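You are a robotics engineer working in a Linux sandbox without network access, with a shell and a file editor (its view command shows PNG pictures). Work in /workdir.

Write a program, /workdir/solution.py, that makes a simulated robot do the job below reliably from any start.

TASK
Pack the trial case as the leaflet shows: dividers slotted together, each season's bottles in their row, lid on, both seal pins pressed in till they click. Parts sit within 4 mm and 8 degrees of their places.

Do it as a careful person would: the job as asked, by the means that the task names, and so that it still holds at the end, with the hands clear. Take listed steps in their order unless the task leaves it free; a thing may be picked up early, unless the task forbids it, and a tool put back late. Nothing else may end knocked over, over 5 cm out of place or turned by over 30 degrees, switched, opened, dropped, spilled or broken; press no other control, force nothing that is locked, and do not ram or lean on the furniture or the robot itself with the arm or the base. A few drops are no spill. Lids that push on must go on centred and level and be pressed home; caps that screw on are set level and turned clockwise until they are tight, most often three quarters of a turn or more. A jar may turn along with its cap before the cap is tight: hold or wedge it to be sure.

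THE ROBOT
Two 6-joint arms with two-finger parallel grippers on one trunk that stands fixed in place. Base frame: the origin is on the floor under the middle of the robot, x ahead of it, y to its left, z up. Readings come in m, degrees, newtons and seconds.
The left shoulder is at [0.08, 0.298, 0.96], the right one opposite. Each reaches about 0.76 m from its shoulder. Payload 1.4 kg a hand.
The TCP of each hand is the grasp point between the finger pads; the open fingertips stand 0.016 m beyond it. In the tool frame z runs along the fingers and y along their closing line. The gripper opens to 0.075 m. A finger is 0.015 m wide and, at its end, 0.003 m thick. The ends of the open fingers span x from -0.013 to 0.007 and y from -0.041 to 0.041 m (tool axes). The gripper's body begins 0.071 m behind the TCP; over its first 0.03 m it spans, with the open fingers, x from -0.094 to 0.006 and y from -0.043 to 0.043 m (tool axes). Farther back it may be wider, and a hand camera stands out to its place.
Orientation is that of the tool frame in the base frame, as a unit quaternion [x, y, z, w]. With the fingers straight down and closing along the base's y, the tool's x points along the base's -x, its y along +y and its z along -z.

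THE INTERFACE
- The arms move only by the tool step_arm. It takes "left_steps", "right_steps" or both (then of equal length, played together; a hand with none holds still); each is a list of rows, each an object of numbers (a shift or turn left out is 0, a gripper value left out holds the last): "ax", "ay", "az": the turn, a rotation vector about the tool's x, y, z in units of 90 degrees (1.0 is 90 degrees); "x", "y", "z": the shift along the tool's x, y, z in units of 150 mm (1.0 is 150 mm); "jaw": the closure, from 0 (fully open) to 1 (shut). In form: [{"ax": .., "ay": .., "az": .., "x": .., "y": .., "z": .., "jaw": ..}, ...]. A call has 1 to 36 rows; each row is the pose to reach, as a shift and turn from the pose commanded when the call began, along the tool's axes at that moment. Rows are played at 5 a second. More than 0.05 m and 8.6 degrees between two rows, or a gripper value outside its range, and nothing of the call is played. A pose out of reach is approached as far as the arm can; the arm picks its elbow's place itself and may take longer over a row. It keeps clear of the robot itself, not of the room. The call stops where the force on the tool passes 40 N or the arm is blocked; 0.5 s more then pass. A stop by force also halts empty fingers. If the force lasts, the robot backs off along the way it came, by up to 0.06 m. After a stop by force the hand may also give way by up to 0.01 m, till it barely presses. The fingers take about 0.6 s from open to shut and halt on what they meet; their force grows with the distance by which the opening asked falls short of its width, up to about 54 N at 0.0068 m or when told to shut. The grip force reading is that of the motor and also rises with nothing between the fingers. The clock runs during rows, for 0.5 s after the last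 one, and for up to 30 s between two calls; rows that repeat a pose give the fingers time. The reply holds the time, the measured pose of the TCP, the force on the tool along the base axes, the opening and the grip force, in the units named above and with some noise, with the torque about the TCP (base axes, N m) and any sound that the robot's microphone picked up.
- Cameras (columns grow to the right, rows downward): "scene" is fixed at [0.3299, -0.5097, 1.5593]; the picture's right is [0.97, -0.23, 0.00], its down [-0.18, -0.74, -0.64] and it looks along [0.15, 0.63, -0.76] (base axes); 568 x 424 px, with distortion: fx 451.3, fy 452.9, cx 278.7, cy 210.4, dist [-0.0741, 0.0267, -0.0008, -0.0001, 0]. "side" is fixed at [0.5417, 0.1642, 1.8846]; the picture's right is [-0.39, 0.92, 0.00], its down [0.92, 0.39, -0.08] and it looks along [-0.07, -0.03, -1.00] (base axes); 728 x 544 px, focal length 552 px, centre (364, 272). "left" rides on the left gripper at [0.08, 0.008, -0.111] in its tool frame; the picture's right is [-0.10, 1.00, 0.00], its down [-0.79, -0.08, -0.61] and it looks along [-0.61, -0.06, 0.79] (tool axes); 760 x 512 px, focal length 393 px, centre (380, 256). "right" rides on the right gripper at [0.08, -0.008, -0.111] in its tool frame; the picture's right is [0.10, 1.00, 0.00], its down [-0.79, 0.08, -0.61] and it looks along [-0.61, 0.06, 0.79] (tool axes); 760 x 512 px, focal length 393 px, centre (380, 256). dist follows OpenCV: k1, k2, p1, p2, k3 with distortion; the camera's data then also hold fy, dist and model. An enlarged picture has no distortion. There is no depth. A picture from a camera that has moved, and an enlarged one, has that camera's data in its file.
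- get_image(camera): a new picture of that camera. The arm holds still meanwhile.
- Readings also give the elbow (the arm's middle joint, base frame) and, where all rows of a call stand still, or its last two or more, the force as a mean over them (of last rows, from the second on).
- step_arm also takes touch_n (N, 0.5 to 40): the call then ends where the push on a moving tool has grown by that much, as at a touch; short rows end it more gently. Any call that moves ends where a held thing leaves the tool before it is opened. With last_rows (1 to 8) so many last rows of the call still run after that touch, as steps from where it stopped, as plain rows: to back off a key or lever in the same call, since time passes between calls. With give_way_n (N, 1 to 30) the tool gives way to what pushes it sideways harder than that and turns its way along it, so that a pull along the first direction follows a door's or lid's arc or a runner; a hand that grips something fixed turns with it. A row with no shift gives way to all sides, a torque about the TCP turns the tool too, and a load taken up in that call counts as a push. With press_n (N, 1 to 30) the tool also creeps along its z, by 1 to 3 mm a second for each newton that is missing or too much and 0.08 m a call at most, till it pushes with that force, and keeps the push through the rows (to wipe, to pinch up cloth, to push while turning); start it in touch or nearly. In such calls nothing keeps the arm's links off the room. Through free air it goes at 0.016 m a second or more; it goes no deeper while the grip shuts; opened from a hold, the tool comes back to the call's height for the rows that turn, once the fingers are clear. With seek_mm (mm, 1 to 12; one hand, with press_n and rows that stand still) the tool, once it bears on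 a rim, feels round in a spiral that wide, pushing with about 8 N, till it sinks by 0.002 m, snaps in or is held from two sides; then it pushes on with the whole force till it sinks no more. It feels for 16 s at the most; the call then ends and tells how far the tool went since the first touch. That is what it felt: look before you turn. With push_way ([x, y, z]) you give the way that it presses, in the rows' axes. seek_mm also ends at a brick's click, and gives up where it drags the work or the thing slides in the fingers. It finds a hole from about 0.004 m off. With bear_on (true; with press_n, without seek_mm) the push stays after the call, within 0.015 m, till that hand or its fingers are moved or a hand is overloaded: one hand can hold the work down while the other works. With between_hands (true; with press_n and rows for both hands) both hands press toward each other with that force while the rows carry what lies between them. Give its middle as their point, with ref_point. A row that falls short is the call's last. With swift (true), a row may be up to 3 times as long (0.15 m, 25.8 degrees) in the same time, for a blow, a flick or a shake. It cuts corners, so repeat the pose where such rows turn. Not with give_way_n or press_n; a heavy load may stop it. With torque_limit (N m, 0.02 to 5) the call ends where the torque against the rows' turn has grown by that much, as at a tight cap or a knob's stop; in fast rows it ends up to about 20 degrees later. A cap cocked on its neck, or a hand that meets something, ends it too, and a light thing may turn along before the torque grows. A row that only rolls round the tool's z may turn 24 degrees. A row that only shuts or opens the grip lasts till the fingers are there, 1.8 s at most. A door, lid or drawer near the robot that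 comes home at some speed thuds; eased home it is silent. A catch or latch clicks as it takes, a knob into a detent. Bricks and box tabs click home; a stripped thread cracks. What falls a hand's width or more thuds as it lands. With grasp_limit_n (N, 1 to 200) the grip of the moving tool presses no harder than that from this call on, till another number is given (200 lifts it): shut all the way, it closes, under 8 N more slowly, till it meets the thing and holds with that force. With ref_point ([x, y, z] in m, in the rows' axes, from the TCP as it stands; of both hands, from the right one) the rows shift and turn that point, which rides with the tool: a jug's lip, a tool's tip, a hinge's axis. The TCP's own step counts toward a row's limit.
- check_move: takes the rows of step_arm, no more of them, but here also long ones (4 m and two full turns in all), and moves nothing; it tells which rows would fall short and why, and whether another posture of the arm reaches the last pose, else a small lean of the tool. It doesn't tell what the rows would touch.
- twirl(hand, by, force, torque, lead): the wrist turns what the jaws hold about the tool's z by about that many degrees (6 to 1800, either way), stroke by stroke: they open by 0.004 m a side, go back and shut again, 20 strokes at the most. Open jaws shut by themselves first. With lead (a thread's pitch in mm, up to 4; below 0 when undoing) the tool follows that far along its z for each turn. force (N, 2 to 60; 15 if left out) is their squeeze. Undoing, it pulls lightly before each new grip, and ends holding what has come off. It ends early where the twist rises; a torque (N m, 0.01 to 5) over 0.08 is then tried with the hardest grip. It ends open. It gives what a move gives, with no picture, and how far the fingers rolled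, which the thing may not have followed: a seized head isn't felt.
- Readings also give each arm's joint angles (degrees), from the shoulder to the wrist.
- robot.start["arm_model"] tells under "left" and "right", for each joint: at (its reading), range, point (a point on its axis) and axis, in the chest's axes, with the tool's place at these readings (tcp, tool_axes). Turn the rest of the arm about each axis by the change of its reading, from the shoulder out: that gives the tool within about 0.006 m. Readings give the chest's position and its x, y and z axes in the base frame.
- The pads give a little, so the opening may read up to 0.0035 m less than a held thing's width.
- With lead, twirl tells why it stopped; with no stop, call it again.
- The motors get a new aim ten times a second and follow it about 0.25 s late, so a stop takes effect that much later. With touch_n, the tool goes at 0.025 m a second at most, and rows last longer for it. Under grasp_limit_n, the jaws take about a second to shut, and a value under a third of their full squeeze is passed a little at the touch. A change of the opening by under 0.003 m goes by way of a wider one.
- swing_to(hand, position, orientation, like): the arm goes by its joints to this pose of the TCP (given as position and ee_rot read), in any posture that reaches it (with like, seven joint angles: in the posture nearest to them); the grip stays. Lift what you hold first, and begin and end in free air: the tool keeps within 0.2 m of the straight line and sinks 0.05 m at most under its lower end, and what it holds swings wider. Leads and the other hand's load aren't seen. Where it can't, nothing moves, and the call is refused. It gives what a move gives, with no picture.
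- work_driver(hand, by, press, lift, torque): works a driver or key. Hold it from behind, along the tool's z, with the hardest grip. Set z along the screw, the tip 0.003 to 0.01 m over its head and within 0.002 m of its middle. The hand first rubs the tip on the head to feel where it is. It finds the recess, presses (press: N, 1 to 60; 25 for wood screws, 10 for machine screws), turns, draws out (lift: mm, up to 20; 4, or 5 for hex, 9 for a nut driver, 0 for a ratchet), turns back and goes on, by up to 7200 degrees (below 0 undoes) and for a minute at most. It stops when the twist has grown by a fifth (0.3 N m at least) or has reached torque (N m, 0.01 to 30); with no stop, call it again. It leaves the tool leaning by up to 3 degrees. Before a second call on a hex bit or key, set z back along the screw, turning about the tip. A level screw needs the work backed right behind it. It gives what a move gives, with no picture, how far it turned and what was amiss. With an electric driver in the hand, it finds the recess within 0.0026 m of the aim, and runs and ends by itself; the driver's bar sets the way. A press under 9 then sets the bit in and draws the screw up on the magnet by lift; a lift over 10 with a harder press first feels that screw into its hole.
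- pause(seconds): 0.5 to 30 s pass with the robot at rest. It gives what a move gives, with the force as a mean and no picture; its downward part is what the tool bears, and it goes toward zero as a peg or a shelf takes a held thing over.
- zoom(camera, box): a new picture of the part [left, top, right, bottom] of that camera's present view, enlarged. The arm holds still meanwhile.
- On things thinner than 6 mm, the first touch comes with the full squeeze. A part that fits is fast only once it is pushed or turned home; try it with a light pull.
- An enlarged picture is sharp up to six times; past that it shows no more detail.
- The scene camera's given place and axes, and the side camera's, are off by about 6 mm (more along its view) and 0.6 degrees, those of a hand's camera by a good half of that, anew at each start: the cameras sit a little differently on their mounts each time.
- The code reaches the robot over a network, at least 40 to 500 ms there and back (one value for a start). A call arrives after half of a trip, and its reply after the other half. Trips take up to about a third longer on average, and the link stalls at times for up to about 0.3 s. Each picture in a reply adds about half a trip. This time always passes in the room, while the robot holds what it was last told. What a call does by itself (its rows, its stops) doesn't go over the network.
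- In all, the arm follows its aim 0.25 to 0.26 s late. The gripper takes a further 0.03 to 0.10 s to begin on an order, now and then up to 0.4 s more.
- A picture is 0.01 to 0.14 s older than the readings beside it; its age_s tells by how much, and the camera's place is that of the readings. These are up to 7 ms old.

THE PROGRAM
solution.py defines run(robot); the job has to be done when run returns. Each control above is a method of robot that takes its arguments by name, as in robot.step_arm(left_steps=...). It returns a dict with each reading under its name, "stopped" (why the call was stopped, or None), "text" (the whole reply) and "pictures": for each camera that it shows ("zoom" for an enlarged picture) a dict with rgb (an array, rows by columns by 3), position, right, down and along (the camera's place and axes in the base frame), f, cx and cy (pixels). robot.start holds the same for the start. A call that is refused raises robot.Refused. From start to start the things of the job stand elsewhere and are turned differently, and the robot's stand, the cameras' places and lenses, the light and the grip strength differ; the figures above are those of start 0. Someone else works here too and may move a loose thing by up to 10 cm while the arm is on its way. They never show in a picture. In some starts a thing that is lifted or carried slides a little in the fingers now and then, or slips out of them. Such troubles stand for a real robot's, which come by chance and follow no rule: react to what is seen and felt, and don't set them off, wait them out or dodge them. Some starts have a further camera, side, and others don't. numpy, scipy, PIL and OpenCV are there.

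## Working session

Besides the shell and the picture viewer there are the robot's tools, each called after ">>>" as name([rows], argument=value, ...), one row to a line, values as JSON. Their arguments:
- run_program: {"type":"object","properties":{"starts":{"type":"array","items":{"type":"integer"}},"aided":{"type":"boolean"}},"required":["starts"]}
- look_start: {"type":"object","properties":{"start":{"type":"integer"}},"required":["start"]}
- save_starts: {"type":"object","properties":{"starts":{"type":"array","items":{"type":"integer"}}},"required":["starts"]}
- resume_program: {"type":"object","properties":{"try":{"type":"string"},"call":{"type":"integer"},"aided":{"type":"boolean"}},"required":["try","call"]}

Start 0 reads:
clock: 0.0
left_position: [0.3305, 0.2678, 0.9754]
left_ee_rot: [-0.001, 1.0, 0.003, -0.001]
left_wrist_force: [-0.8, -0.2, -0.8]
left_torque: [0.01, 0.02, -0.01]
left_width: 0.0749
left_finger_force: 0.0
left_joint angles: [5.9, 9.7, 0.0, 95.2, 75.3, 90.2, 6.1]
left_elbow: [0.1242, 0.2928, 1.22]
right_position: [0.2723, -0.0141, 0.9745]
right_ee_rot: [-0.001, 1.0, 0.0, -0.001]
right_wrist_force: [0.0, -0.2, 0.0]
right_torque: [-0.01, 0.03, -0.02]
right_width: 0.0749
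right_finger_force: 0.1
right_joint angles: [48.1, 25.2, 0.0, 74.9, 79.9, 89.9, 48.0]
right_elbow: [0.148, -0.201, 1.1991]
chest position: [0.0, 0.0001, 0.9601]
chest axes: [[1.0, 0.0, 0.0], [0.0, 1.0, 0.0], [0.0, 0.0, 1.0]]
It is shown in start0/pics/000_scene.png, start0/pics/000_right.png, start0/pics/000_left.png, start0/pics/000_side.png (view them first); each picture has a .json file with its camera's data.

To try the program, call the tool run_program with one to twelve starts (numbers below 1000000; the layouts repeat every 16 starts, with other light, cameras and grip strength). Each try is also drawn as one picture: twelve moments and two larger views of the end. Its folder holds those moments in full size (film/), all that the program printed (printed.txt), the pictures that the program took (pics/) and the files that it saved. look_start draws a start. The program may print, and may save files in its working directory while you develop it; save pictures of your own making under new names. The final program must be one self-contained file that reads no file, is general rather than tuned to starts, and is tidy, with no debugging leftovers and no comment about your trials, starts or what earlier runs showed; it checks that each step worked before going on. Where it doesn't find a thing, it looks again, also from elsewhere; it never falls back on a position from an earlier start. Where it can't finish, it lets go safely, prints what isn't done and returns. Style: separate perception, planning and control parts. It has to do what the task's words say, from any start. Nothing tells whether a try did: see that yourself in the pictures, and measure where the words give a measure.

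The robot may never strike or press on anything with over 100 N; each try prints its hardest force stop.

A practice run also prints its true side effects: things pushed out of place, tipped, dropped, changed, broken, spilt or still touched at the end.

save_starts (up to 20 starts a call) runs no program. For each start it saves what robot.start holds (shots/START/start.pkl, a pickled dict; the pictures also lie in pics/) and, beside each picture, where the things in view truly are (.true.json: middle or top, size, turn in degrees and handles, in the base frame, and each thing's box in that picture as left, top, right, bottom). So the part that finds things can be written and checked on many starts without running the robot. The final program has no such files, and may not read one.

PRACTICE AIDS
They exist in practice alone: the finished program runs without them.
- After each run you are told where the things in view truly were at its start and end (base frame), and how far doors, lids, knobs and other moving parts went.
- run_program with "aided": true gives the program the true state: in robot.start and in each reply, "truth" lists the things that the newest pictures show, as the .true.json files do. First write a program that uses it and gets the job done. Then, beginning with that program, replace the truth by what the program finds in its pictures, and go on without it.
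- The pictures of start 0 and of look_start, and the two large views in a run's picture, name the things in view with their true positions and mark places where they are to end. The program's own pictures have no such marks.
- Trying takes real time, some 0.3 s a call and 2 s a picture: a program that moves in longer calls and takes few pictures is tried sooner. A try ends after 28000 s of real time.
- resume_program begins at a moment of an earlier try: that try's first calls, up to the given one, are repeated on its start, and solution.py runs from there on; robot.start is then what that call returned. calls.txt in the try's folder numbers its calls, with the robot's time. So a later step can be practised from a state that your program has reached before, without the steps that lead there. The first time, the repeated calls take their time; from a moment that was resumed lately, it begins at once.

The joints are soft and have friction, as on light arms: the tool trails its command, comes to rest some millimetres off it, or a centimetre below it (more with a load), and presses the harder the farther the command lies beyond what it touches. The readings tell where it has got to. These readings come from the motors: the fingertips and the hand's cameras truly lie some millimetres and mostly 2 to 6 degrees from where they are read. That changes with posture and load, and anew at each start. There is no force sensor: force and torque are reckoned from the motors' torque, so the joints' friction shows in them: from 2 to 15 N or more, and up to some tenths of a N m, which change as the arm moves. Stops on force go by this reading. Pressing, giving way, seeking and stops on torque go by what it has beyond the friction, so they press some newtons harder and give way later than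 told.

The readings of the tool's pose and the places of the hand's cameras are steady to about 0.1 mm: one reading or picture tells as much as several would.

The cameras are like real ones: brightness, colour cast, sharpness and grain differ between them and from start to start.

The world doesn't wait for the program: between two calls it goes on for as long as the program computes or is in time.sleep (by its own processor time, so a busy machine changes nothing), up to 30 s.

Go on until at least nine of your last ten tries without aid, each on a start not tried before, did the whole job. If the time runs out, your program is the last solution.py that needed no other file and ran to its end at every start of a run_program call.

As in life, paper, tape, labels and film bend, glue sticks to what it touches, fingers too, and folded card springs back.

```bash
cd /workdir; ls -laR . | head -50; cat start0/pics/*.json | head -150; nproc; free -g
```

```text
.:
total 16
drwxr-xr-x  4 agent agent 4096 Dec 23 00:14 .
drwxr-xr-x 22 root  root  4096 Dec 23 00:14 ..
drwxr-xr-x  2 agent agent 4096 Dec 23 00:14 pics
drwxr-xr-x  3 agent agent 4096 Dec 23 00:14 start0

./pics:
total 8
drwxr-xr-x 2 agent agent 4096 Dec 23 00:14 .
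drwxr-xr-x 4 agent agent 4096 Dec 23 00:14 ..

./start0:
total 12
drwxr-xr-x 3 agent agent 4096 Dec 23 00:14 .
drwxr-xr-x 4 agent agent 4096 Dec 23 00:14 ..
drwxr-xr-x 2 agent agent 4096 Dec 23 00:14 pics

./start0/pics:
total 1988
drwxr-xr-x 2 agent agent   4096 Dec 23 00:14 .
drwxr-xr-x 3 agent agent   4096 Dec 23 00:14 ..
-rw-r--r-- 1 agent agent    199 Jan  1  1970 000_left.json
-rw-r--r-- 1 agent agent 564613 Jan  1  1970 000_left.png
-rw-r--r-- 1 agent agent    199 Jan  1  1970 000_right.json
-rw-r--r-- 1 agent agent 519737 Jan  1  1970 000_right.png
-rw-r--r-- 1 agent agent    279 Jan  1  1970 000_scene.json
-rw-r--r-- 1 agent agent 399986 Jan  1  1970 000_scene.png
-rw-r--r-- 1 agent agent    198 Jan  1  1970 000_side.json
-rw-r--r-- 1 agent agent 523348 Jan  1  1970 000_side.png
{"position": [0.2509, 0.2747, 1.0861], "right": [0.0954, 0.9954, 0.0051], "down": [0.7885, -0.0786, 0.6101], "along": [0.6077, -0.0542, -0.7923], "f": 392.7, "cx": 380.0, "cy": 256.0, "age_s": 0.114}{"position": [0.1929, -0.0215, 1.0869], "right": [-0.0988, 0.9951, 0.0012], "down": [0.7875, 0.0773, 0.6114], "along": [0.6083, 0.0613, -0.7913], "f": 392.7, "cx": 380.0, "cy": 256.0, "age_s": 0.096}{"position": [0.3299, -0.5097, 1.5593], "right": [0.9727, -0.2321, 0.0], "down": [-0.1774, -0.7435, -0.6448], "along": [0.1497, 0.6272, -0.7644], "f": 451.3, "cx": 278.7, "cy": 210.4, "fy": 452.9, "dist": [-0.0741, 0.0267, -0.0008, -0.0001, 0], "model": "radial", "age_s": 0.094}{"position": [0.5417, 0.1642, 1.8846], "right": [-0.3886, 0.9214, 0.0], "down": [0.9188, 0.3875, -0.0751], "along": [-0.0692, -0.0292, -0.9972], "f": 552.5, "cx": 364.0, "cy": 272.0, "age_s": 0.107}2
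               total        used        free      shared  buff/cache   available
Mem:               3           0           3           0           0           3
Swap:              0           0           0
```

View /workdir/start0/pics/000_scene.png

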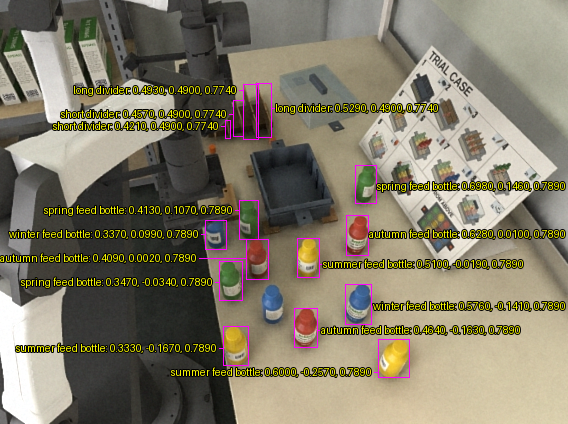

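View /workdir/start0/pics/000_right.png

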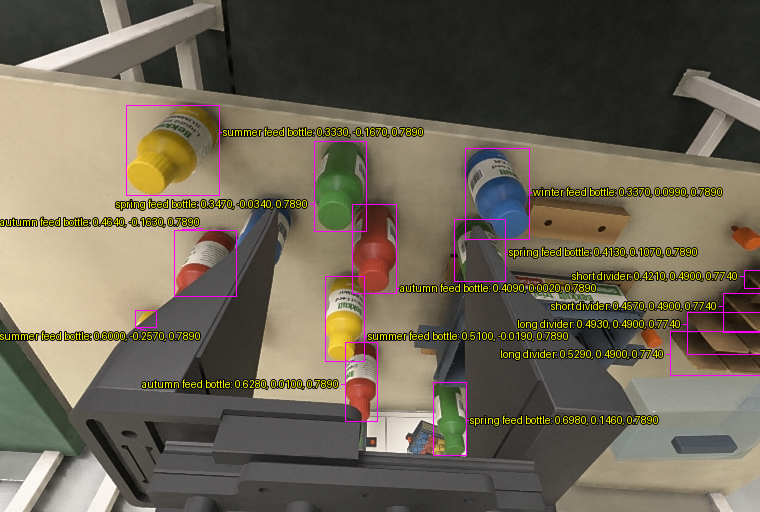

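View /workdir/start0/pics/000_left.png

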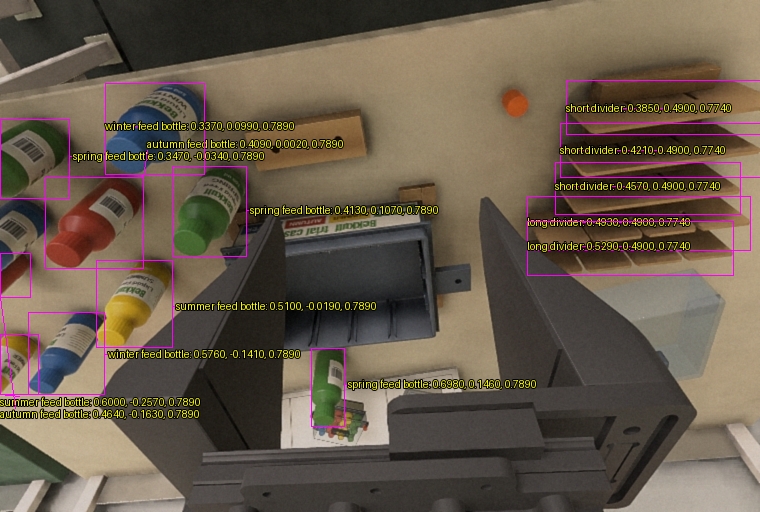

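View /workdir/start0/pics/000_side.png

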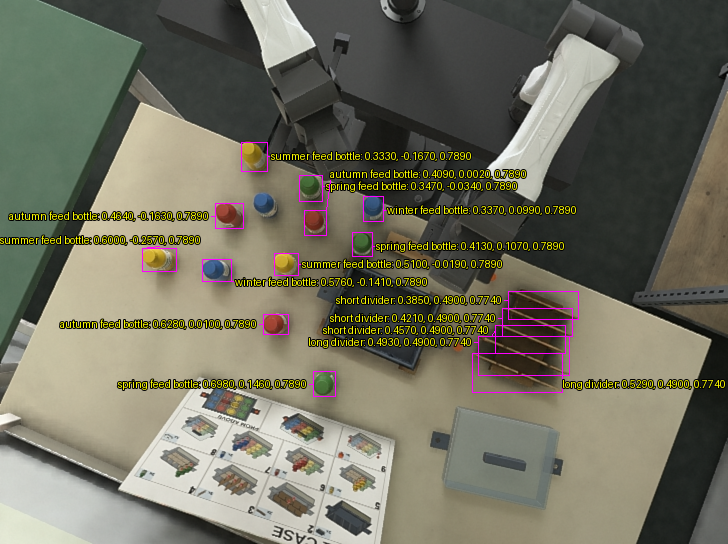

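>>> save_starts(starts=[0,1,2,3,4,5,6,7,8,9,10,11,12,13,14,15])

```text
shots/0: start.pkl, pics/000_scene.true.json, pics/000_right.true.json, pics/000_left.true.json, pics/000_side.true.json
shots/1: start.pkl, pics/000_scene.true.json, pics/000_right.true.json, pics/000_left.true.json, pics/000_side.true.json
shots/2: start.pkl, pics/000_scene.true.json, pics/000_right.true.json, pics/000_left.true.json, pics/000_side.true.json
shots/3: start.pkl, pics/000_scene.true.json, pics/000_right.true.json, pics/000_left.true.json, pics/000_side.true.json
shots/4: start.pkl, pics/000_scene.true.json, pics/000_right.true.json, pics/000_left.true.json, pics/000_side.true.json
shots/5: start.pkl, pics/000_scene.true.json, pics/000_right.true.json, pics/000_left.true.json, pics/000_side.true.json
shots/6: start.pkl, pics/000_scene.true.json, pics/000_right.true.json, pics/000_left.true.json, pics/000_side.true.json
shots/7: start.pkl, pics/000_scene.true.json, pics/000_right.true.json, pics/000_left.true.json, pics/000_side.true.json
shots/8: start.pkl, pics/000_scene.true.json, pics/000_right.true.json, pics/000_left.true.json, pics/000_side.true.json
shots/9: start.pkl, pics/000_scene.true.json, pics/000_right.true.json, pics/000_left.true.json, pics/000_side.true.json
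shots/10: start.pkl, pics/000_scene.true.json, pics/000_right.true.json, pics/000_left.true.json, pics/000_side.true.json
shots/11: start.pkl, pics/000_scene.true.json, pics/000_right.true.json, pics/000_left.true.json, pics/000_side.true.json
shots/12: start.pkl, pics/000_scene.true.json, pics/000_right.true.json, pics/000_left.true.json, pics/000_side.true.json
shots/13: start.pkl, pics/000_scene.true.json, pics/000_right.true.json, pics/000_left.true.json, pics/000_side.true.json
shots/14: start.pkl, pics/000_scene.true.json, pics/000_right.true.json, pics/000_left.true.json, pics/000_side.true.json
shots/15: start.pkl, pics/000_scene.true.json, pics/000_right.true.json, pics/000_left.true.json, pics/000_side.true.json
```

```bash
cd /workdir; ls -R shots/0; cat shots/0/pics/000_side.true.json; python3 -c "
import pickle
d=pickle.load(open('shots/0/start.pkl','rb'))
for k,v in d.items():
    if k=='pictures':
        for c,p in v.items(): print(c,{kk:(vv if kk!='rgb' else vv.shape) for kk,vv in p.items()})
    else: print(k,':',v)
"; python3 -V; pip list 2>/dev/null
```

```text
shots/0:
pics
start.pkl

shots/0/pics:
000_left.json
000_left.png
000_left.true.json
000_right.json
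000_right.png
000_right.true.json
000_scene.json
000_scene.png
000_scene.true.json
000_side.json
000_side.png
000_side.true.json
{"time_s": 0.0, "things": [{"name": "long divider", "centre": [0.493, 0.49, 0.774], "size": [0.18, 0.003, 0.056], "yaw": -90.0, "tilt": 0, "foot_top_z": [0.746, 0.802], "box": [478, 336, 569, 375]}, {"name": "long divider", "centre": [0.529, 0.49, 0.774], "size": [0.18, 0.003, 0.056], "yaw": -90.0, "tilt": 0, "foot_top_z": [0.746, 0.802], "box": [472, 353, 562, 392]}, {"name": "short divider", "centre": [0.385, 0.49, 0.774], "size": [0.134, 0.003, 0.056], "yaw": -90.0, "tilt": 0, "foot_top_z": [0.746, 0.802], "box": [508, 291, 578, 319]}, {"name": "short divider", "centre": [0.421, 0.49, 0.774], "size": [0.134, 0.003, 0.056], "yaw": -90.0, "tilt": 0, "foot_top_z": [0.746, 0.802], "box": [502, 308, 572, 336]}, {"name": "short divider", "centre": [0.457, 0.49, 0.774], "size": [0.134, 0.003, 0.056], "yaw": -90.0, "tilt": 0, "foot_top_z": [0.746, 0.802], "box": [495, 325, 565, 353]}, {"name": "spring feed bottle", "centre": [0.698, 0.146, 0.789], "size": [0.04, 0.04, 0.098], "yaw": 110.0, "tilt": 0, "foot_top_z": [0.74, 0.838], "box": [313, 371, 335, 396]}, {"name": "spring feed bottle", "centre": [0.347, -0.034, 0.789], "size": [0.04, 0.04, 0.098], "yaw": 94.0, "tilt": 0, "foot_top_z": [0.74, 0.838], "box": [299, 175, 322, 201]}, {"name": "spring feed bottle", "centre": [0.413, 0.107, 0.789], "size": [0.04, 0.04, 0.098], "yaw": -147.0, "tilt": 0, "foot_top_z": [0.74, 0.838], "box": [352, 232, 372, 256]}, {"name": "summer feed bottle", "centre": [0.6, -0.257, 0.789], "size": [0.04, 0.04, 0.098], "yaw": 162.0, "tilt": 0, "foot_top_z": [0.74, 0.838], "box": [142, 248, 176, 271]}, {"name": "summer feed bottle", "centre": [0.51, -0.019, 0.789], "size":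 [0.04, 0.04, 0.098], "yaw": -108.0, "tilt": 0, "foot_top_z": [0.74, 0.838], "box": [274, 253, 298, 275]}, {"name": "summer feed bottle", "centre": [0.333, -0.167, 0.789], "size": [0.04, 0.04, 0.098], "yaw": -94.0, "tilt": 0, "foot_top_z": [0.74, 0.838], "box": [241, 142, 267, 171]}, {"name": "autumn feed bottle", "centre": [0.464, -0.163, 0.789], "size": [0.04, 0.04, 0.098], "yaw": -9.0, "tilt": 0, "foot_top_z": [0.74, 0.838], "box": [215, 203, 243, 228]}, {"name": "autumn feed bottle", "centre": [0.409, 0.002, 0.789], "size": [0.04, 0.04, 0.098], "yaw": 98.0, "tilt": 0, "foot_top_z": [0.74, 0.838], "box": [304, 210, 326, 235]}, {"name": "autumn feed bottle", "centre": [0.628, 0.01, 0.789], "size": [0.04, 0.04, 0.098], "yaw": -15.0, "tilt": 0, "foot_top_z": [0.74, 0.838], "box": [263, 314, 288, 334]}, {"name": "winter feed bottle", "centre": [0.576, -0.141, 0.789], "size": [0.04, 0.04, 0.098], "yaw": -46.0, "tilt": 0, "foot_top_z": [0.74, 0.838], "box": [202, 259, 231, 281]}, {"name": "winter feed bottle", "centre": [0.337, 0.099, 0.789], "size": [0.04, 0.04, 0.098], "yaw": -119.0, "tilt": 0, "foot_top_z": [0.74, 0.838], "box": [363, 196, 383, 221]}]}stopped : None
text : clock: 0.0
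left_position: [0.3305, 0.2678, 0.9754]
left_ee_rot: [-0.001, 1.0, 0.003, -0.001]
left_wrist_force: [-0.8, -0.2, -0.8]
left_torque: [0.01, 0.02, -0.01]
left_width: 0.0749
left_finger_force: 0.0
left_joint angles: [5.9, 9.7, 0.0, 95.2, 75.3, 90.2, 6.1]
left_elbow: [0.1242, 0.2928, 1.22]
right_position: [0.2723, -0.0141, 0.9745]
right_ee_rot: [-0.001, 1.0, 0.0, -0.001]
right_wrist_force: [0.0, -0.2, 0.0]
right_torque: [-0.01, 0.03, -0.02]
right_width: 0.0749
right_finger_force: 0.1
right_joint angles: [48.1, 25.2, 0.0, 74.9, 79.9, 89.9, 48.0]
right_elbow: [0.148, -0.201, 1.1991]
chest position: [0.0, 0.0001, 0.9601]
chest axes: [[1.0, 0.0, 0.0], [0.0, 1.0, 0.0], [0.0, 0.0, 1.0]]
clock : 0.0
left_position : [0.3305, 0.2678, 0.9754]
left_ee_rot : [-0.001, 1.0, 0.003, -0.001]
left_wrist_force : [-0.8, -0.2, -0.8]
left_torque : [0.01, 0.02, -0.01]
left_width : 0.0749
left_finger_force : 0.0
left_joint angles : [5.9, 9.7, 0.0, 95.2, 75.3, 90.2, 6.1]
left_elbow : [0.1242, 0.2928, 1.22]
right_position : [0.2723, -0.0141, 0.9745]
right_ee_rot : [-0.001, 1.0, 0.0, -0.001]
right_wrist_force : [0.0, -0.2, 0.0]
right_torque : [-0.01, 0.03, -0.02]
right_width : 0.0749
right_finger_force : 0.1
right_joint angles : [48.1, 25.2, 0.0, 74.9, 79.9, 89.9, 48.0]
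right_elbow : [0.148, -0.201, 1.1991]
chest position : [0.0, 0.0001, 0.9601]
chest axes : [[1.0, 0.0, 0.0], [0.0, 1.0, 0.0], [0.0, 0.0, 1.0]]
scene {'position': array([ 0.3299, -0.5097,  1.5593]), 'right': array([ 0.9727, -0.2321,  0.    ]), 'down': array([-0.1774, -0.7435, -0.6448]), 'along': array([ 0.1497,  0.6272, -0.7644]), 'f': 451.3, 'cx': 278.7, 'cy': 210.4, 'fy': 452.9, 'dist': array([-0.0741,  0.0267, -0.0008, -0.0001,  0.    ]), 'model': 'radial', 'age_s': 0.094, 'rgb': (424, 568, 3)}
right {'position': array([ 0.1929, -0.0215,  1.0869]), 'right': array([-0.0988,  0.9951,  0.0012]), 'down': array([0.7875, 0.0773, 0.6114]), 'along': array([ 0.6083,  0.0613, -0.7913]), 'f': 392.7, 'cx': 380.0, 'cy': 256.0, 'age_s': 0.096, 'rgb': (512, 760, 3)}
left {'position': array([0.2509, 0.2747, 1.0861]), 'right': array([0.0954, 0.9954, 0.0051]), 'down': array([ 0.7885, -0.0786,  0.6101]), 'along': array([ 0.6077, -0.0542, -0.7923]), 'f': 392.7, 'cx': 380.0, 'cy': 256.0, 'age_s': 0.114, 'rgb': (512, 760, 3)}
side {'position': array([0.5417, 0.1642, 1.8846]), 'right': array([-0.3886,  0.9214,  0.    ]), 'down': array([ 0.9188,  0.3875, -0.0751]), 'along': array([-0.0692, -0.0292, -0.9972]), 'f': 552.5, 'cx': 364.0, 'cy': 272.0, 'age_s': 0.107, 'rgb': (544, 728, 3)}
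arm_model : {'left': {'at': [5.95, 9.69, 0.0, 95.15, 75.31, 90.25, 6.06], 'range': [[-148.0, 173.0], [-88.0, 118.0], [0.0, 0.0], [2.0, 175.0], [-88.0, 88.0], [2.0, 178.0], [-118.0, 118.0]], 'point': [[0.06, 0.3, -0.0409], [0.0799, 0.2979, 0.0], [0.0799, 0.2979, 0.0], [0.1241, 0.2933, 0.2602], [0.3749, 0.2672, 0.2555], [0.414, 0.2631, 0.1813], [0.3747, 0.2674, 0.1462]], 'axis': [[0.0, 0.0, -1.0], [0.1036, 0.9946, 0.0], [0.0, 0.0, 0.0], [0.1036, 0.9946, 0.0], [0.1036, 0.9946, 0.0], [0.9946, -0.1036, -0.0028], [0.0023, -0.0046, 1.0]], 'slides': [False, False, False, False, False, False, False], 'tcp': [0.3304, 0.2679, 0.0153], 'tool_axes': [[-1.0, -0.002, 0.0023], [-0.002, 1.0, 0.0046], [-0.0023, 0.0046, -1.0]]}, 'right': {'at': [48.1, 25.2, 0.0, 74.95, 79.88, 89.93, 48.0], 'range': [[-148.0, 173.0], [-88.0, 118.0], [0.0, 0.0], [2.0, 175.0], [-88.0, 88.0], [2.0, 178.0], [-118.0, 118.0]], 'point': [[0.06, -0.3, -0.0409], [0.0733, -0.2851, 0.0], [0.0733, -0.2851, 0.0], [0.1484, -0.2014, 0.2389], [0.3165, -0.0141, 0.2548], [0.3429, 0.0153, 0.1807], [0.3165, -0.0141, 0.1455]], 'axis': [[0.0, 0.0, 1.0], [-0.7443, 0.6679, 0.0], [0.0, 0.0, 0.0], [-0.7443, 0.6679, 0.0], [-0.7443, 0.6679, 0.0], [-0.6679, -0.7443, 0.0004], [-0.0012, 0.0005, -1.0]], 'slides': [False, False, False, False, False, False, False], 'tcp': [0.2723, -0.0141, 0.0145], 'tool_axes': [[-1.0, -0.0017, 0.0012], [-0.0017, 1.0, 0.0005], [-0.0012, 0.0005, -1.0]]}}
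Python 3.13.15
```

```bash
cd /workdir; python3 -c "
import numpy, scipy, PIL, cv2; print(numpy.__version__, scipy.__version__, PIL.__version__, cv2.__version__)
import matplotlib" ; mkdir -p tmp; cat > tmp/mont.py <<'E'
import pickle, numpy as np, cv2, json
ims=[]
for s in range(16):
    d=pickle.load(open(f'shots/{s}/start.pkl','rb'))
    im=d['pictures']['scene']['rgb'][:,:,::-1].copy()
    print(s, im.shape, list(d['pictures']), d['pictures']['scene']['position'], d['pictures']['scene']['f'], d['pictures']['side']['position'] if 'side' in d['pictures'] else None, d['left_position'], d['right_position'], d['chest position'])
    im=cv2.resize(im,(568,424))
    cv2.putText(im,str(s),(10,30),0,1,(0,0,255),2)
    ims.append(im)
for k in range(0,16,4):
    cv2.imwrite(f'tmp/m{k//4}.png',np.vstack([np.hstack(ims[k:k+2]),np.hstack(ims[k+2:k+4])]))
names=set()
for s in range(16):
    for c in ['scene','side','left','right']:
        try: t=json.load(open(f'shots/{s}/pics/000_{c}.true.json'))
        except Exception as e: continue
        for th in t['things']: names.add((th['name'],tuple(th['size']),tuple(th.get('foot_top_z',[]))))
for n in sorted(names): print(n)
E
python3 tmp/mont.py
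```

```text
2.3.5 1.16.1 12.3.0 4.12.0
0 (424, 568, 3) ['scene', 'right', 'left', 'side'] [ 0.3299 -0.5097  1.5593] 451.3 [0.5417 0.1642 1.8846] [0.3305, 0.2678, 0.9754] [0.2723, -0.0141, 0.9745] [0.0, 0.0001, 0.9601]
1 (424, 568, 3) ['scene', 'right', 'left', 'side'] [0.7242 0.8585 1.7132] 358.2 [ 0.0635 -0.6422  1.9731] [0.2654, 0.2927, 1.0329] [0.3098, -0.3712, 0.9719] [-0.0002, 0.0, 0.9601]
2 (424, 568, 3) ['scene', 'right', 'left', 'side'] [0.8705 1.2351 1.5955] 530.3 [-0.0387  0.1947  2.2223] [0.3164, 0.2339, 0.9745] [0.2861, -0.4271, 1.001] [-0.0001, -0.0001, 0.9601]
3 (424, 568, 3) ['scene', 'right', 'left', 'side'] [ 0.5614 -0.557   1.6995] 443.5 [ 0.0607 -0.2439  2.2171] [0.2217, 0.5084, 0.9739] [0.2657, -0.0625, 0.9746] [0.0, 0.0001, 0.96]
4 (424, 568, 3) ['scene', 'right', 'left', 'side'] [0.8193 0.883  1.5039] 407.7 [0.0977 1.1996 1.7026] [0.3116, 0.2424, 1.0269] [0.2976, -0.4007, 0.9713] [-0.0, 0.0, 0.96]
5 (424, 568, 3) ['scene', 'right', 'left', 'side'] [ 0.5492 -0.7178  1.571 ] 417.1 [0.2344 0.0907 1.9287] [0.2927, 0.1595, 0.9751] [0.2863, -0.426, 0.9717] [-0.0, -0.0001, 0.9599]
6 (424, 568, 3) ['scene', 'right', 'left', 'side'] [ 0.5874 -0.5256  1.6979] 344.2 [0.1525 0.2251 1.8587] [0.3159, 0.1094, 0.9752] [0.2993, -0.1471, 1.0067] [0.0001, 0.0001, 0.96]
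7 (424, 568, 3) ['scene', 'right', 'left', 'side'] [0.068  0.8639 1.513 ] 448.8 [0.0999 0.1149 1.8861] [0.2779, 0.2785, 0.975] [0.2998, -0.3952, 0.9695] [0.0, 0.0, 0.96]
8 (424, 568, 3) ['scene', 'right', 'left', 'side'] [0.4954 1.0288 1.5007] 365.6 [-0.0059  0.454   2.2002] [0.2769, 0.2823, 0.9751] [0.304, -0.3926, 0.9737] [-0.0001, -0.0002, 0.96]
9 (424, 568, 3) ['scene', 'right', 'left', 'side'] [0.4245 0.881  1.5838] 378.4 [0.1072 0.3498 2.2204] [0.2822, 0.1785, 1.0021] [0.2792, -0.4371, 1.0184] [-0.0001, 0.0, 0.96]
10 (424, 568, 3) ['scene', 'right', 'left', 'side'] [0.7633 1.3244 1.6354] 530.3 [0.1832 0.1598 1.9302] [0.3431, 0.2768, 0.9751] [0.2909, -0.4193, 0.9724] [-0.0001, -0.0, 0.9602]
11 (424, 568, 3) ['scene', 'right', 'left', 'side'] [0.6995 0.7339 1.7456] 347.8 [0.2177 0.5654 2.2133] [0.3318, 0.2178, 0.9757] [0.2859, -0.4302, 0.9727] [0.0, 0.0001, 0.96]
12 (424, 568, 3) ['scene', 'right', 'left', 'side'] [0.8389 0.8001 1.5313] 427.9 [0.2493 0.3428 1.8615] [0.3451, 0.1931, 0.976] [0.2896, -0.4195, 0.9732] [0.0001, -0.0001, 0.9599]
13 (424, 568, 3) ['scene', 'right', 'left', 'side'] [ 0.648  -0.7366  1.6499] 400.1 [ 0.247  -0.0714  1.9182] [0.3169, 0.1071, 0.9748] [0.2481, -0.4796, 0.9738] [-0.0001, -0.0001, 0.96]
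14 (424, 568, 3) ['scene', 'right', 'left', 'side'] [-0.0286 -0.2532  1.7436] 525.3 [0.2761 0.25   1.9656] [0.3315, 0.2107, 0.9752] [0.2887, -0.4184, 0.972] [0.0002, -0.0, 0.9598]
15 (424, 568, 3) ['scene', 'right', 'left', 'side'] [0.845  1.0129 1.9184] 473.1 [0.1012 0.944  1.9184] [0.2955, 0.1524, 1.022] [0.2803, -0.4364, 1.0182] [-0.0, -0.0001, 0.96]
('autumn feed bottle', (0.04, 0.04, 0.098), (0.74, 0.838))
('long divider', (0.18, 0.003, 0.056), (0.746, 0.802))
('short divider', (0.134, 0.003, 0.056), (0.746, 0.802))
('spring feed bottle', (0.04, 0.04, 0.098), (0.74, 0.838))
('summer feed bottle', (0.04, 0.04, 0.098), (0.74, 0.838))
('winter feed bottle', (0.04, 0.04, 0.098), (0.74, 0.838))Traceback (most recent call last):
  File "<string>", line 3, in <module>
    import matplotlib
ModuleNotFoundError: No module named 'matplotlib'
```

View /workdir/tmp/m0.png

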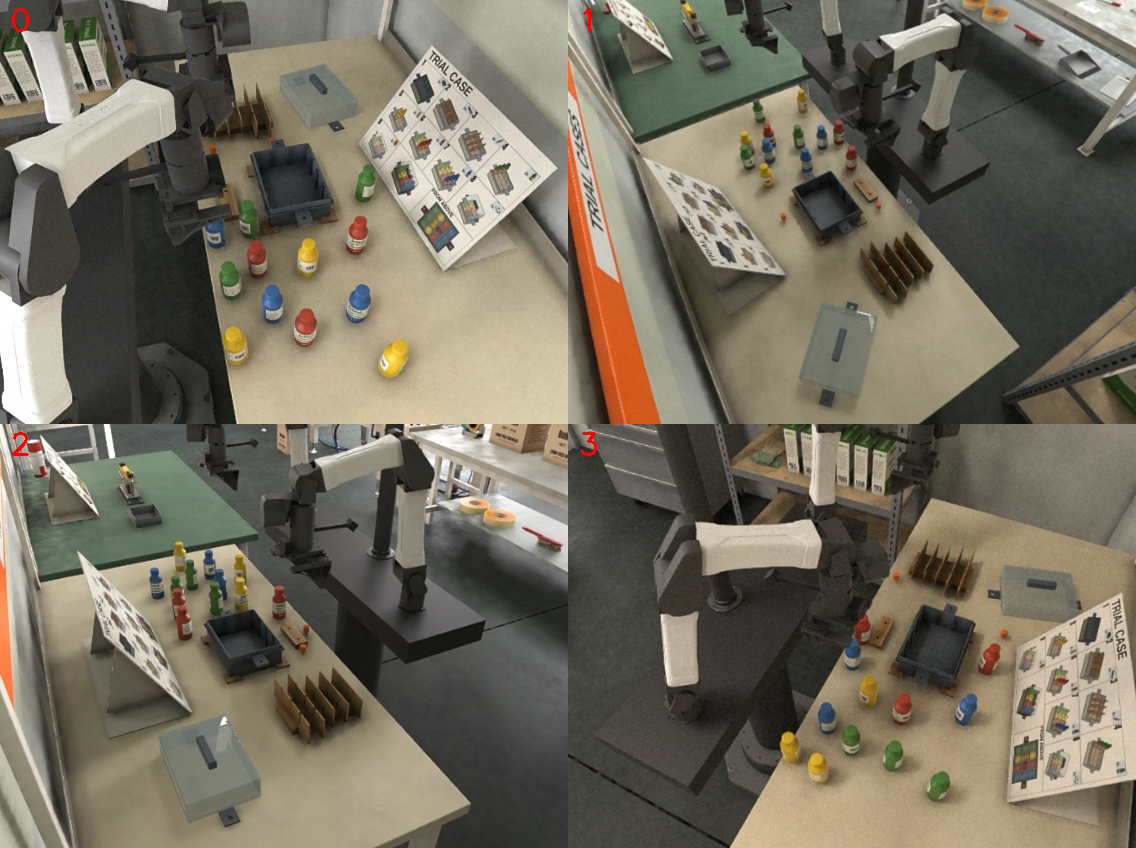

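View /workdir/tmp/m1.png

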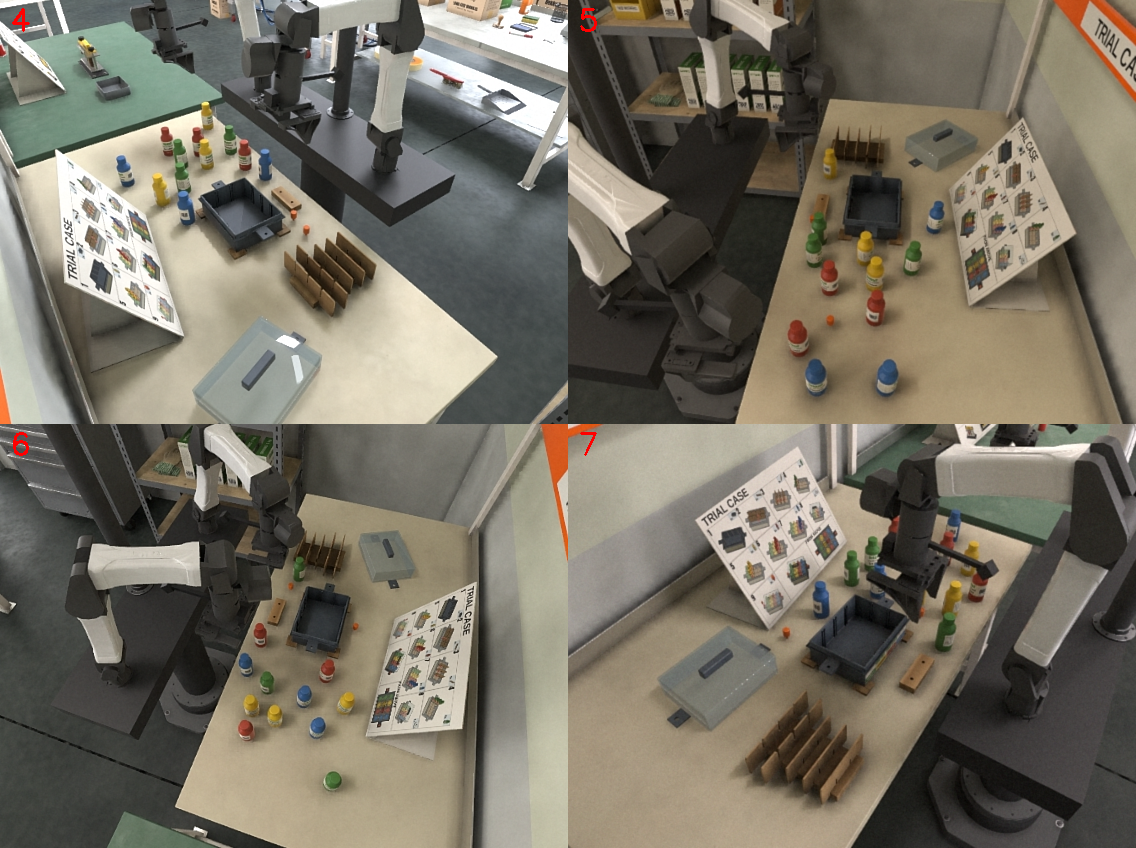

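View /workdir/tmp/m2.png

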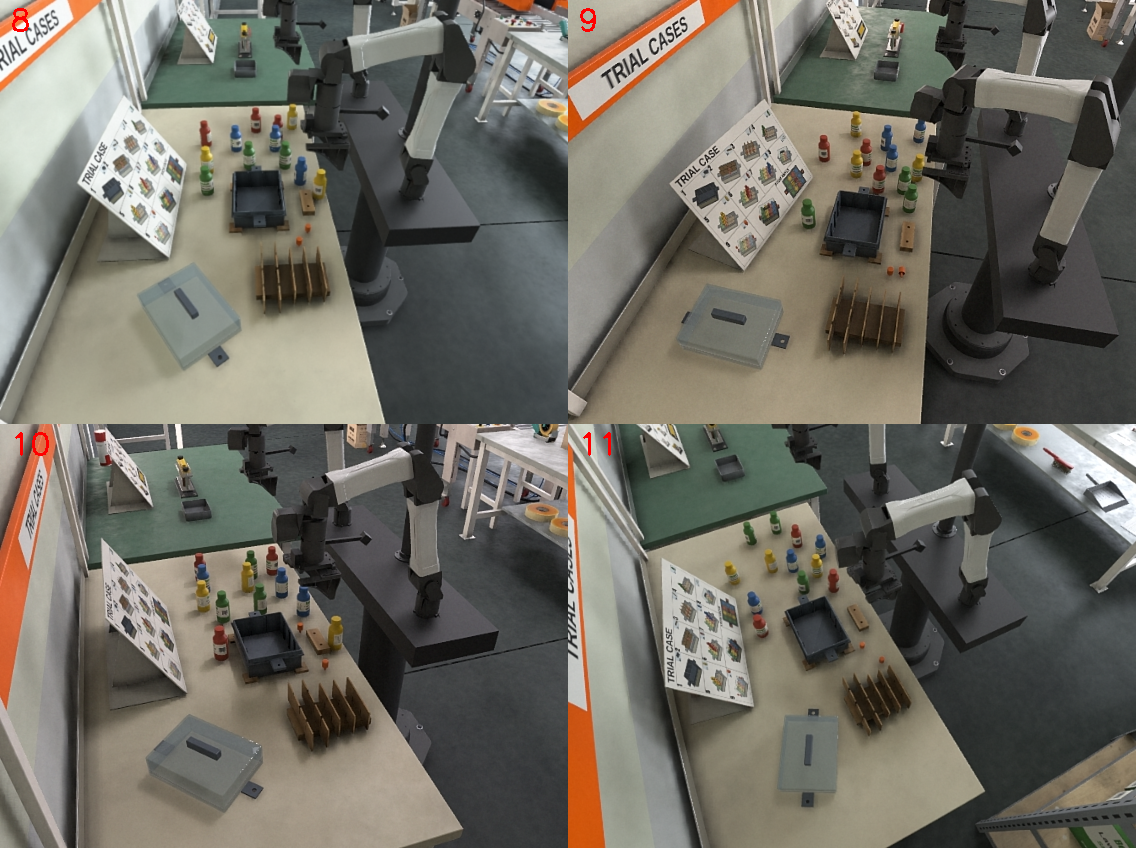

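View /workdir/tmp/m3.png

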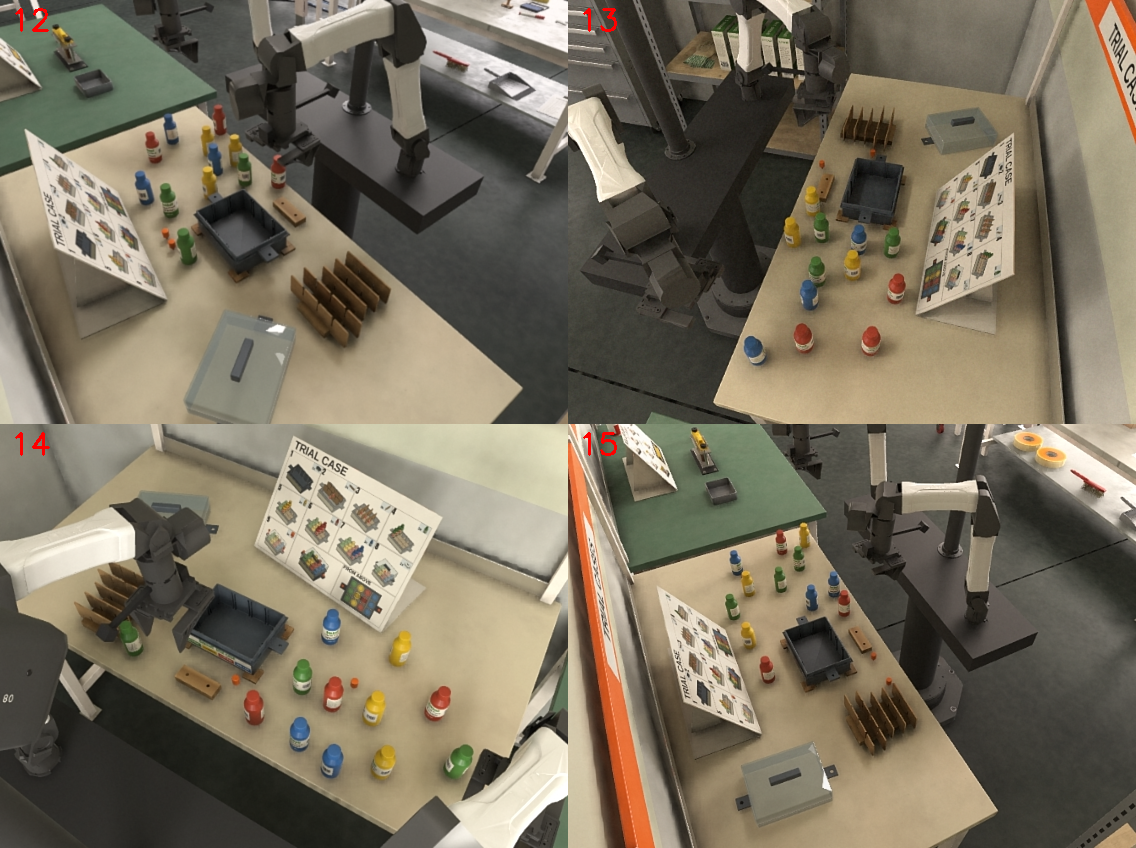

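```bash
cd /workdir; cat > solution.py <<'E'
import numpy as np, cv2, pickle
def run(robot):
    print(robot.start.get('truth'))
    def z(name, cam, box):
        r=robot.zoom(camera=cam, box=box)
        p=r['pictures']['zoom']
        print(name, {k:(v if k!='rgb' else v.shape) for k,v in p.items()})
        print(r['text'])
        print(r.keys())
        print(r.get('truth'))
        cv2.imwrite(name+'.png',p['rgb'][:,:,::-1])
    z('leaf','scene',[245,0,455,215])
    z('leaf1','scene',[265,10,375,110])
    z('leaf2','scene',[335,50,445,150])
    z('leaf3','scene',[245,65,355,175])
    z('leaf4','scene',[315,105,425,210])
    z('case','scene',[175,150,305,275])
E
python3 - <<'E'
import json
for s in range(16):
    T={}
    for c in ['scene','side','left','right']:
        t=json.load(open(f'/workdir/shots/{s}/pics/000_{c}.true.json'))
        for th in t['things']: T[(th['name'],tuple(th['centre']))]=th
    print(s,len(T),[(k[0][:2],k[1][:2],T[k]['yaw']) for k in sorted(T) if 'div' in k[0]])
    print('    ',[(k[0][:2],k[1][:2]) for k in sorted(T) if 'div' not in k[0]])
E
```

```text
0 16 [('lo', (0.493, 0.49), -90.0), ('lo', (0.529, 0.49), -90.0), ('sh', (0.385, 0.49), -90.0), ('sh', (0.421, 0.49), -90.0), ('sh', (0.457, 0.49), -90.0)]
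     [('au', (0.409, 0.002)), ('au', (0.464, -0.163)), ('au', (0.628, 0.01)), ('sp', (0.347, -0.034)), ('sp', (0.413, 0.107)), ('sp', (0.698, 0.146)), ('su', (0.333, -0.167)), ('su', (0.51, -0.019)), ('su', (0.6, -0.257)), ('wi', (0.337, 0.099)), ('wi', (0.576, -0.141))]
1 16 [('lo', (0.393, 0.54), -90.0), ('lo', (0.429, 0.54), -90.0), ('sh', (0.285, 0.54), -90.0), ('sh', (0.321, 0.54), -90.0), ('sh', (0.357, 0.54), -90.0)]
     [('au', (0.237, -0.001)), ('au', (0.264, 0.132)), ('au', (0.464, -0.12)), ('sp', (0.373, -0.059)), ('sp', (0.442, -0.272)), ('sp', (0.575, -0.063)), ('su', (0.27, -0.232)), ('su', (0.549, -0.127)), ('su', (0.551, 0.05)), ('wi', (0.403, 0.057)), ('wi', (0.498, -0.053))]
2 16 [('lo', (0.443, 0.44), -90.0), ('lo', (0.479, 0.44), -90.0), ('sh', (0.335, 0.44), -90.0), ('sh', (0.371, 0.44), -90.0), ('sh', (0.407, 0.44), -90.0)]
     [('au', (0.32, 0.031)), ('au', (0.588, -0.08)), ('au', (0.603, 0.017)), ('sp', (0.48, -0.069)), ('sp', (0.503, -0.242)), ('sp', (0.572, -0.158)), ('su', (0.348, -0.21)), ('su', (0.403, -0.061)), ('su', (0.498, -0.384)), ('wi', (0.439, -0.142)), ('wi', (0.617, -0.236))]
3 16 [('lo', (0.443, 0.44), -90.0), ('lo', (0.479, 0.44), -90.0), ('sh', (0.335, 0.44), -90.0), ('sh', (0.371, 0.44), -90.0), ('sh', (0.407, 0.44), -90.0)]
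     [('au', (0.291, 0.109)), ('au', (0.468, -0.065)), ('au', (0.618, 0.157)), ('sp', (0.393, -0.183)), ('sp', (0.49, -0.178)), ('sp', (0.6, -0.2)), ('su', (0.28, -0.255)), ('su', (0.356, -0.271)), ('su', (0.378, -0.053)), ('wi', (0.301, 0.026)), ('wi', (0.603, -0.003))]
4 16 [('lo', (0.393, 0.44), -90.0), ('lo', (0.429, 0.44), -90.0), ('sh', (0.285, 0.44), -90.0), ('sh', (0.321, 0.44), -90.0), ('sh', (0.357, 0.44), -90.0)]
     [('au', (0.288, -0.06)), ('au', (0.373, -0.216)), ('au', (0.455, -0.28)), ('sp', (0.282, -0.165)), ('sp', (0.453, -0.186)), ('sp', (0.501, -0.064)), ('su', (0.269, -0.356)), ('su', (0.386, -0.136)), ('su', (0.574, -0.051)), ('wi', (0.549, 0.062)), ('wi', (0.628, -0.199))]
5 16 [('lo', (0.493, 0.44), -90.0), ('lo', (0.529, 0.44), -90.0), ('sh', (0.385, 0.44), -90.0), ('sh', (0.421, 0.44), -90.0), ('sh', (0.457, 0.44), -90.0)]
     [('au', (0.403, -0.285)), ('au', (0.445, -0.124)), ('au', (0.558, -0.192)), ('sp', (0.395, -0.045)), ('sp', (0.396, 0.029)), ('sp', (0.639, -0.04)), ('su', (0.384, 0.307)), ('su', (0.521, -0.023)), ('su', (0.55, -0.099)), ('wi', (0.454, -0.363)), ('wi', (0.701, 0.111))]
6 16 [('lo', (0.493, 0.39), -90.0), ('lo', (0.529, 0.39), -90.0), ('sh', (0.385, 0.39), -90.0), ('sh', (0.421, 0.39), -90.0), ('sh', (0.457, 0.39), -90.0)]
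     [('au', (0.366, -0.025)), ('au', (0.426, -0.316)), ('au', (0.594, -0.081)), ('sp', (0.409, 0.27)), ('sp', (0.437, -0.169)), ('sp', (0.678, -0.373)), ('su', (0.416, -0.247)), ('su', (0.488, -0.255)), ('su', (0.667, -0.161)), ('wi', (0.358, -0.133)), ('wi', (0.55, -0.177))]
7 16 [('lo', (0.393, 0.54), -90.0), ('lo', (0.429, 0.54), -90.0), ('sh', (0.285, 0.54), -90.0), ('sh', (0.321, 0.54), -90.0), ('sh', (0.357, 0.54), -90.0)]
     [('au', (0.267, -0.066)), ('au', (0.4, -0.16)), ('au', (0.557, -0.15)), ('sp', (0.267, 0.14)), ('sp', (0.56, -0.027)), ('sp', (0.572, 0.058)), ('su', (0.3, 0.028)), ('su', (0.326, -0.156)), ('su', (0.389, 0.033)), ('wi', (0.488, 0.064)), ('wi', (0.568, 0.204))]
8 16 [('lo', (0.443, 0.49), -90.0), ('lo', (0.479, 0.49), -90.0), ('sh', (0.335, 0.49), -90.0), ('sh', (0.371, 0.49), -90.0), ('sh', (0.407, 0.49), -90.0)]
     [('au', (0.392, -0.178)), ('au', (0.473, -0.238)), ('au', (0.661, -0.148)), ('sp', (0.381, 0.004)), ('sp', (0.503, -0.003)), ('sp', (0.637, 0.127)), ('su', (0.288, 0.164)), ('su', (0.33, -0.257)), ('su', (0.644, 0.021)), ('wi', (0.338, 0.095)), ('wi', (0.548, -0.11))]
9 16 [('lo', (0.493, 0.44), -90.0), ('lo', (0.529, 0.44), -90.0), ('sh', (0.385, 0.44), -90.0), ('sh', (0.421, 0.44), -90.0), ('sh', (0.457, 0.44), -90.0)]
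     [('au', (0.491, -0.037)), ('au', (0.554, -0.168)), ('au', (0.701, -0.16)), ('sp', (0.385, 0.032)), ('sp', (0.41, -0.047)), ('sp', (0.674, 0.156)), ('su', (0.371, -0.119)), ('su', (0.575, -0.099)), ('su', (0.617, -0.332)), ('wi', (0.376, -0.345)), ('wi', (0.493, -0.268))]
10 16 [('lo', (0.443, 0.49), -90.0), ('lo', (0.479, 0.49), -90.0), ('sh', (0.335, 0.49), -90.0), ('sh', (0.371, 0.49), -90.0), ('sh', (0.407, 0.49), -90.0)]
     [('au', (0.342, -0.228)), ('au', (0.584, -0.253)), ('au', (0.602, 0.181)), ('sp', (0.417, -0.219)), ('sp', (0.444, -0.002)), ('sp', (0.561, 0.005)), ('su', (0.29, 0.23)), ('su', (0.449, -0.143)), ('su', (0.607, -0.071)), ('wi', (0.321, 0.046)), ('wi', (0.353, -0.076))]
11 16 [('lo', (0.493, 0.44), -90.0), ('lo', (0.529, 0.44), -90.0), ('sh', (0.385, 0.44), -90.0), ('sh', (0.421, 0.44), -90.0), ('sh', (0.457, 0.44), -90.0)]
     [('au', (0.402, -0.004)), ('au', (0.443, -0.268)), ('au', (0.697, 0.067)), ('sp', (0.492, -0.377)), ('sp', (0.503, -0.043)), ('sp', (0.605, -0.363)), ('su', (0.43, -0.093)), ('su', (0.575, -0.186)), ('su', (0.721, -0.194)), ('wi', (0.379, -0.178)), ('wi', (0.503, -0.155))]
12 16 [('lo', (0.443, 0.44), -90.0), ('lo', (0.479, 0.44), -90.0), ('sh', (0.335, 0.44), -90.0), ('sh', (0.371, 0.44), -90.0), ('sh', (0.407, 0.44), -90.0)]
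     [('au', (0.277, -0.293)), ('au', (0.283, 0.039)), ('au', (0.515, -0.283)), ('sp', (0.353, -0.026)), ('sp', (0.582, -0.038)), ('sp', (0.619, 0.132)), ('su', (0.325, -0.117)), ('su', (0.366, -0.209)), ('su', (0.462, -0.033)), ('wi', (0.397, -0.116)), ('wi', (0.428, -0.341))]
13 16 [('lo', (0.493, 0.34), -90.0), ('lo', (0.529, 0.34), -90.0), ('sh', (0.385, 0.34), -90.0), ('sh', (0.421, 0.34), -90.0), ('sh', (0.457, 0.34), -90.0)]
     [('au', (0.467, -0.431)), ('au', (0.615, -0.401)), ('au', (0.649, -0.26)), ('sp', (0.423, -0.127)), ('sp', (0.449, -0.26)), ('sp', (0.617, -0.131)), ('su', (0.351, -0.16)), ('su', (0.372, -0.044)), ('su', (0.53, -0.221)), ('wi', (0.371, -0.484)), ('wi', (0.529, -0.142))]
14 16 [('lo', (0.493, 0.49), -90.0), ('lo', (0.529, 0.49), -90.0), ('sh', (0.385, 0.49), -90.0), ('sh', (0.421, 0.49), -90.0), ('sh', (0.457, 0.49), -90.0)]
     [('au', (0.374, 0.049)), ('au', (0.485, -0.077)), ('au', (0.576, -0.276)), ('sp', (0.378, 0.381)), ('sp', (0.477, -0.357)), ('sp', (0.489, -0.002)), ('su', (0.402, -0.23)), ('su', (0.499, -0.165)), ('su', (0.662, -0.154)), ('wi', (0.371, -0.061)), ('wi', (0.637, 0.006))]
15 16 [('lo', (0.493, 0.44), -90.0), ('lo', (0.529, 0.44), -90.0), ('sh', (0.385, 0.44), -90.0), ('sh', (0.421, 0.44), -90.0), ('sh', (0.457, 0.44), -90.0)]
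     [('au', (0.373, 0.015)), ('au', (0.453, -0.379)), ('au', (0.698, 0.164)), ('sp', (0.427, -0.263)), ('sp', (0.528, -0.186)), ('sp', (0.718, -0.13)), ('su', (0.357, -0.381)), ('su', (0.638, -0.215)), ('su', (0.708, 0.013)), ('wi', (0.367, -0.084)), ('wi', (0.643, -0.34))]
```

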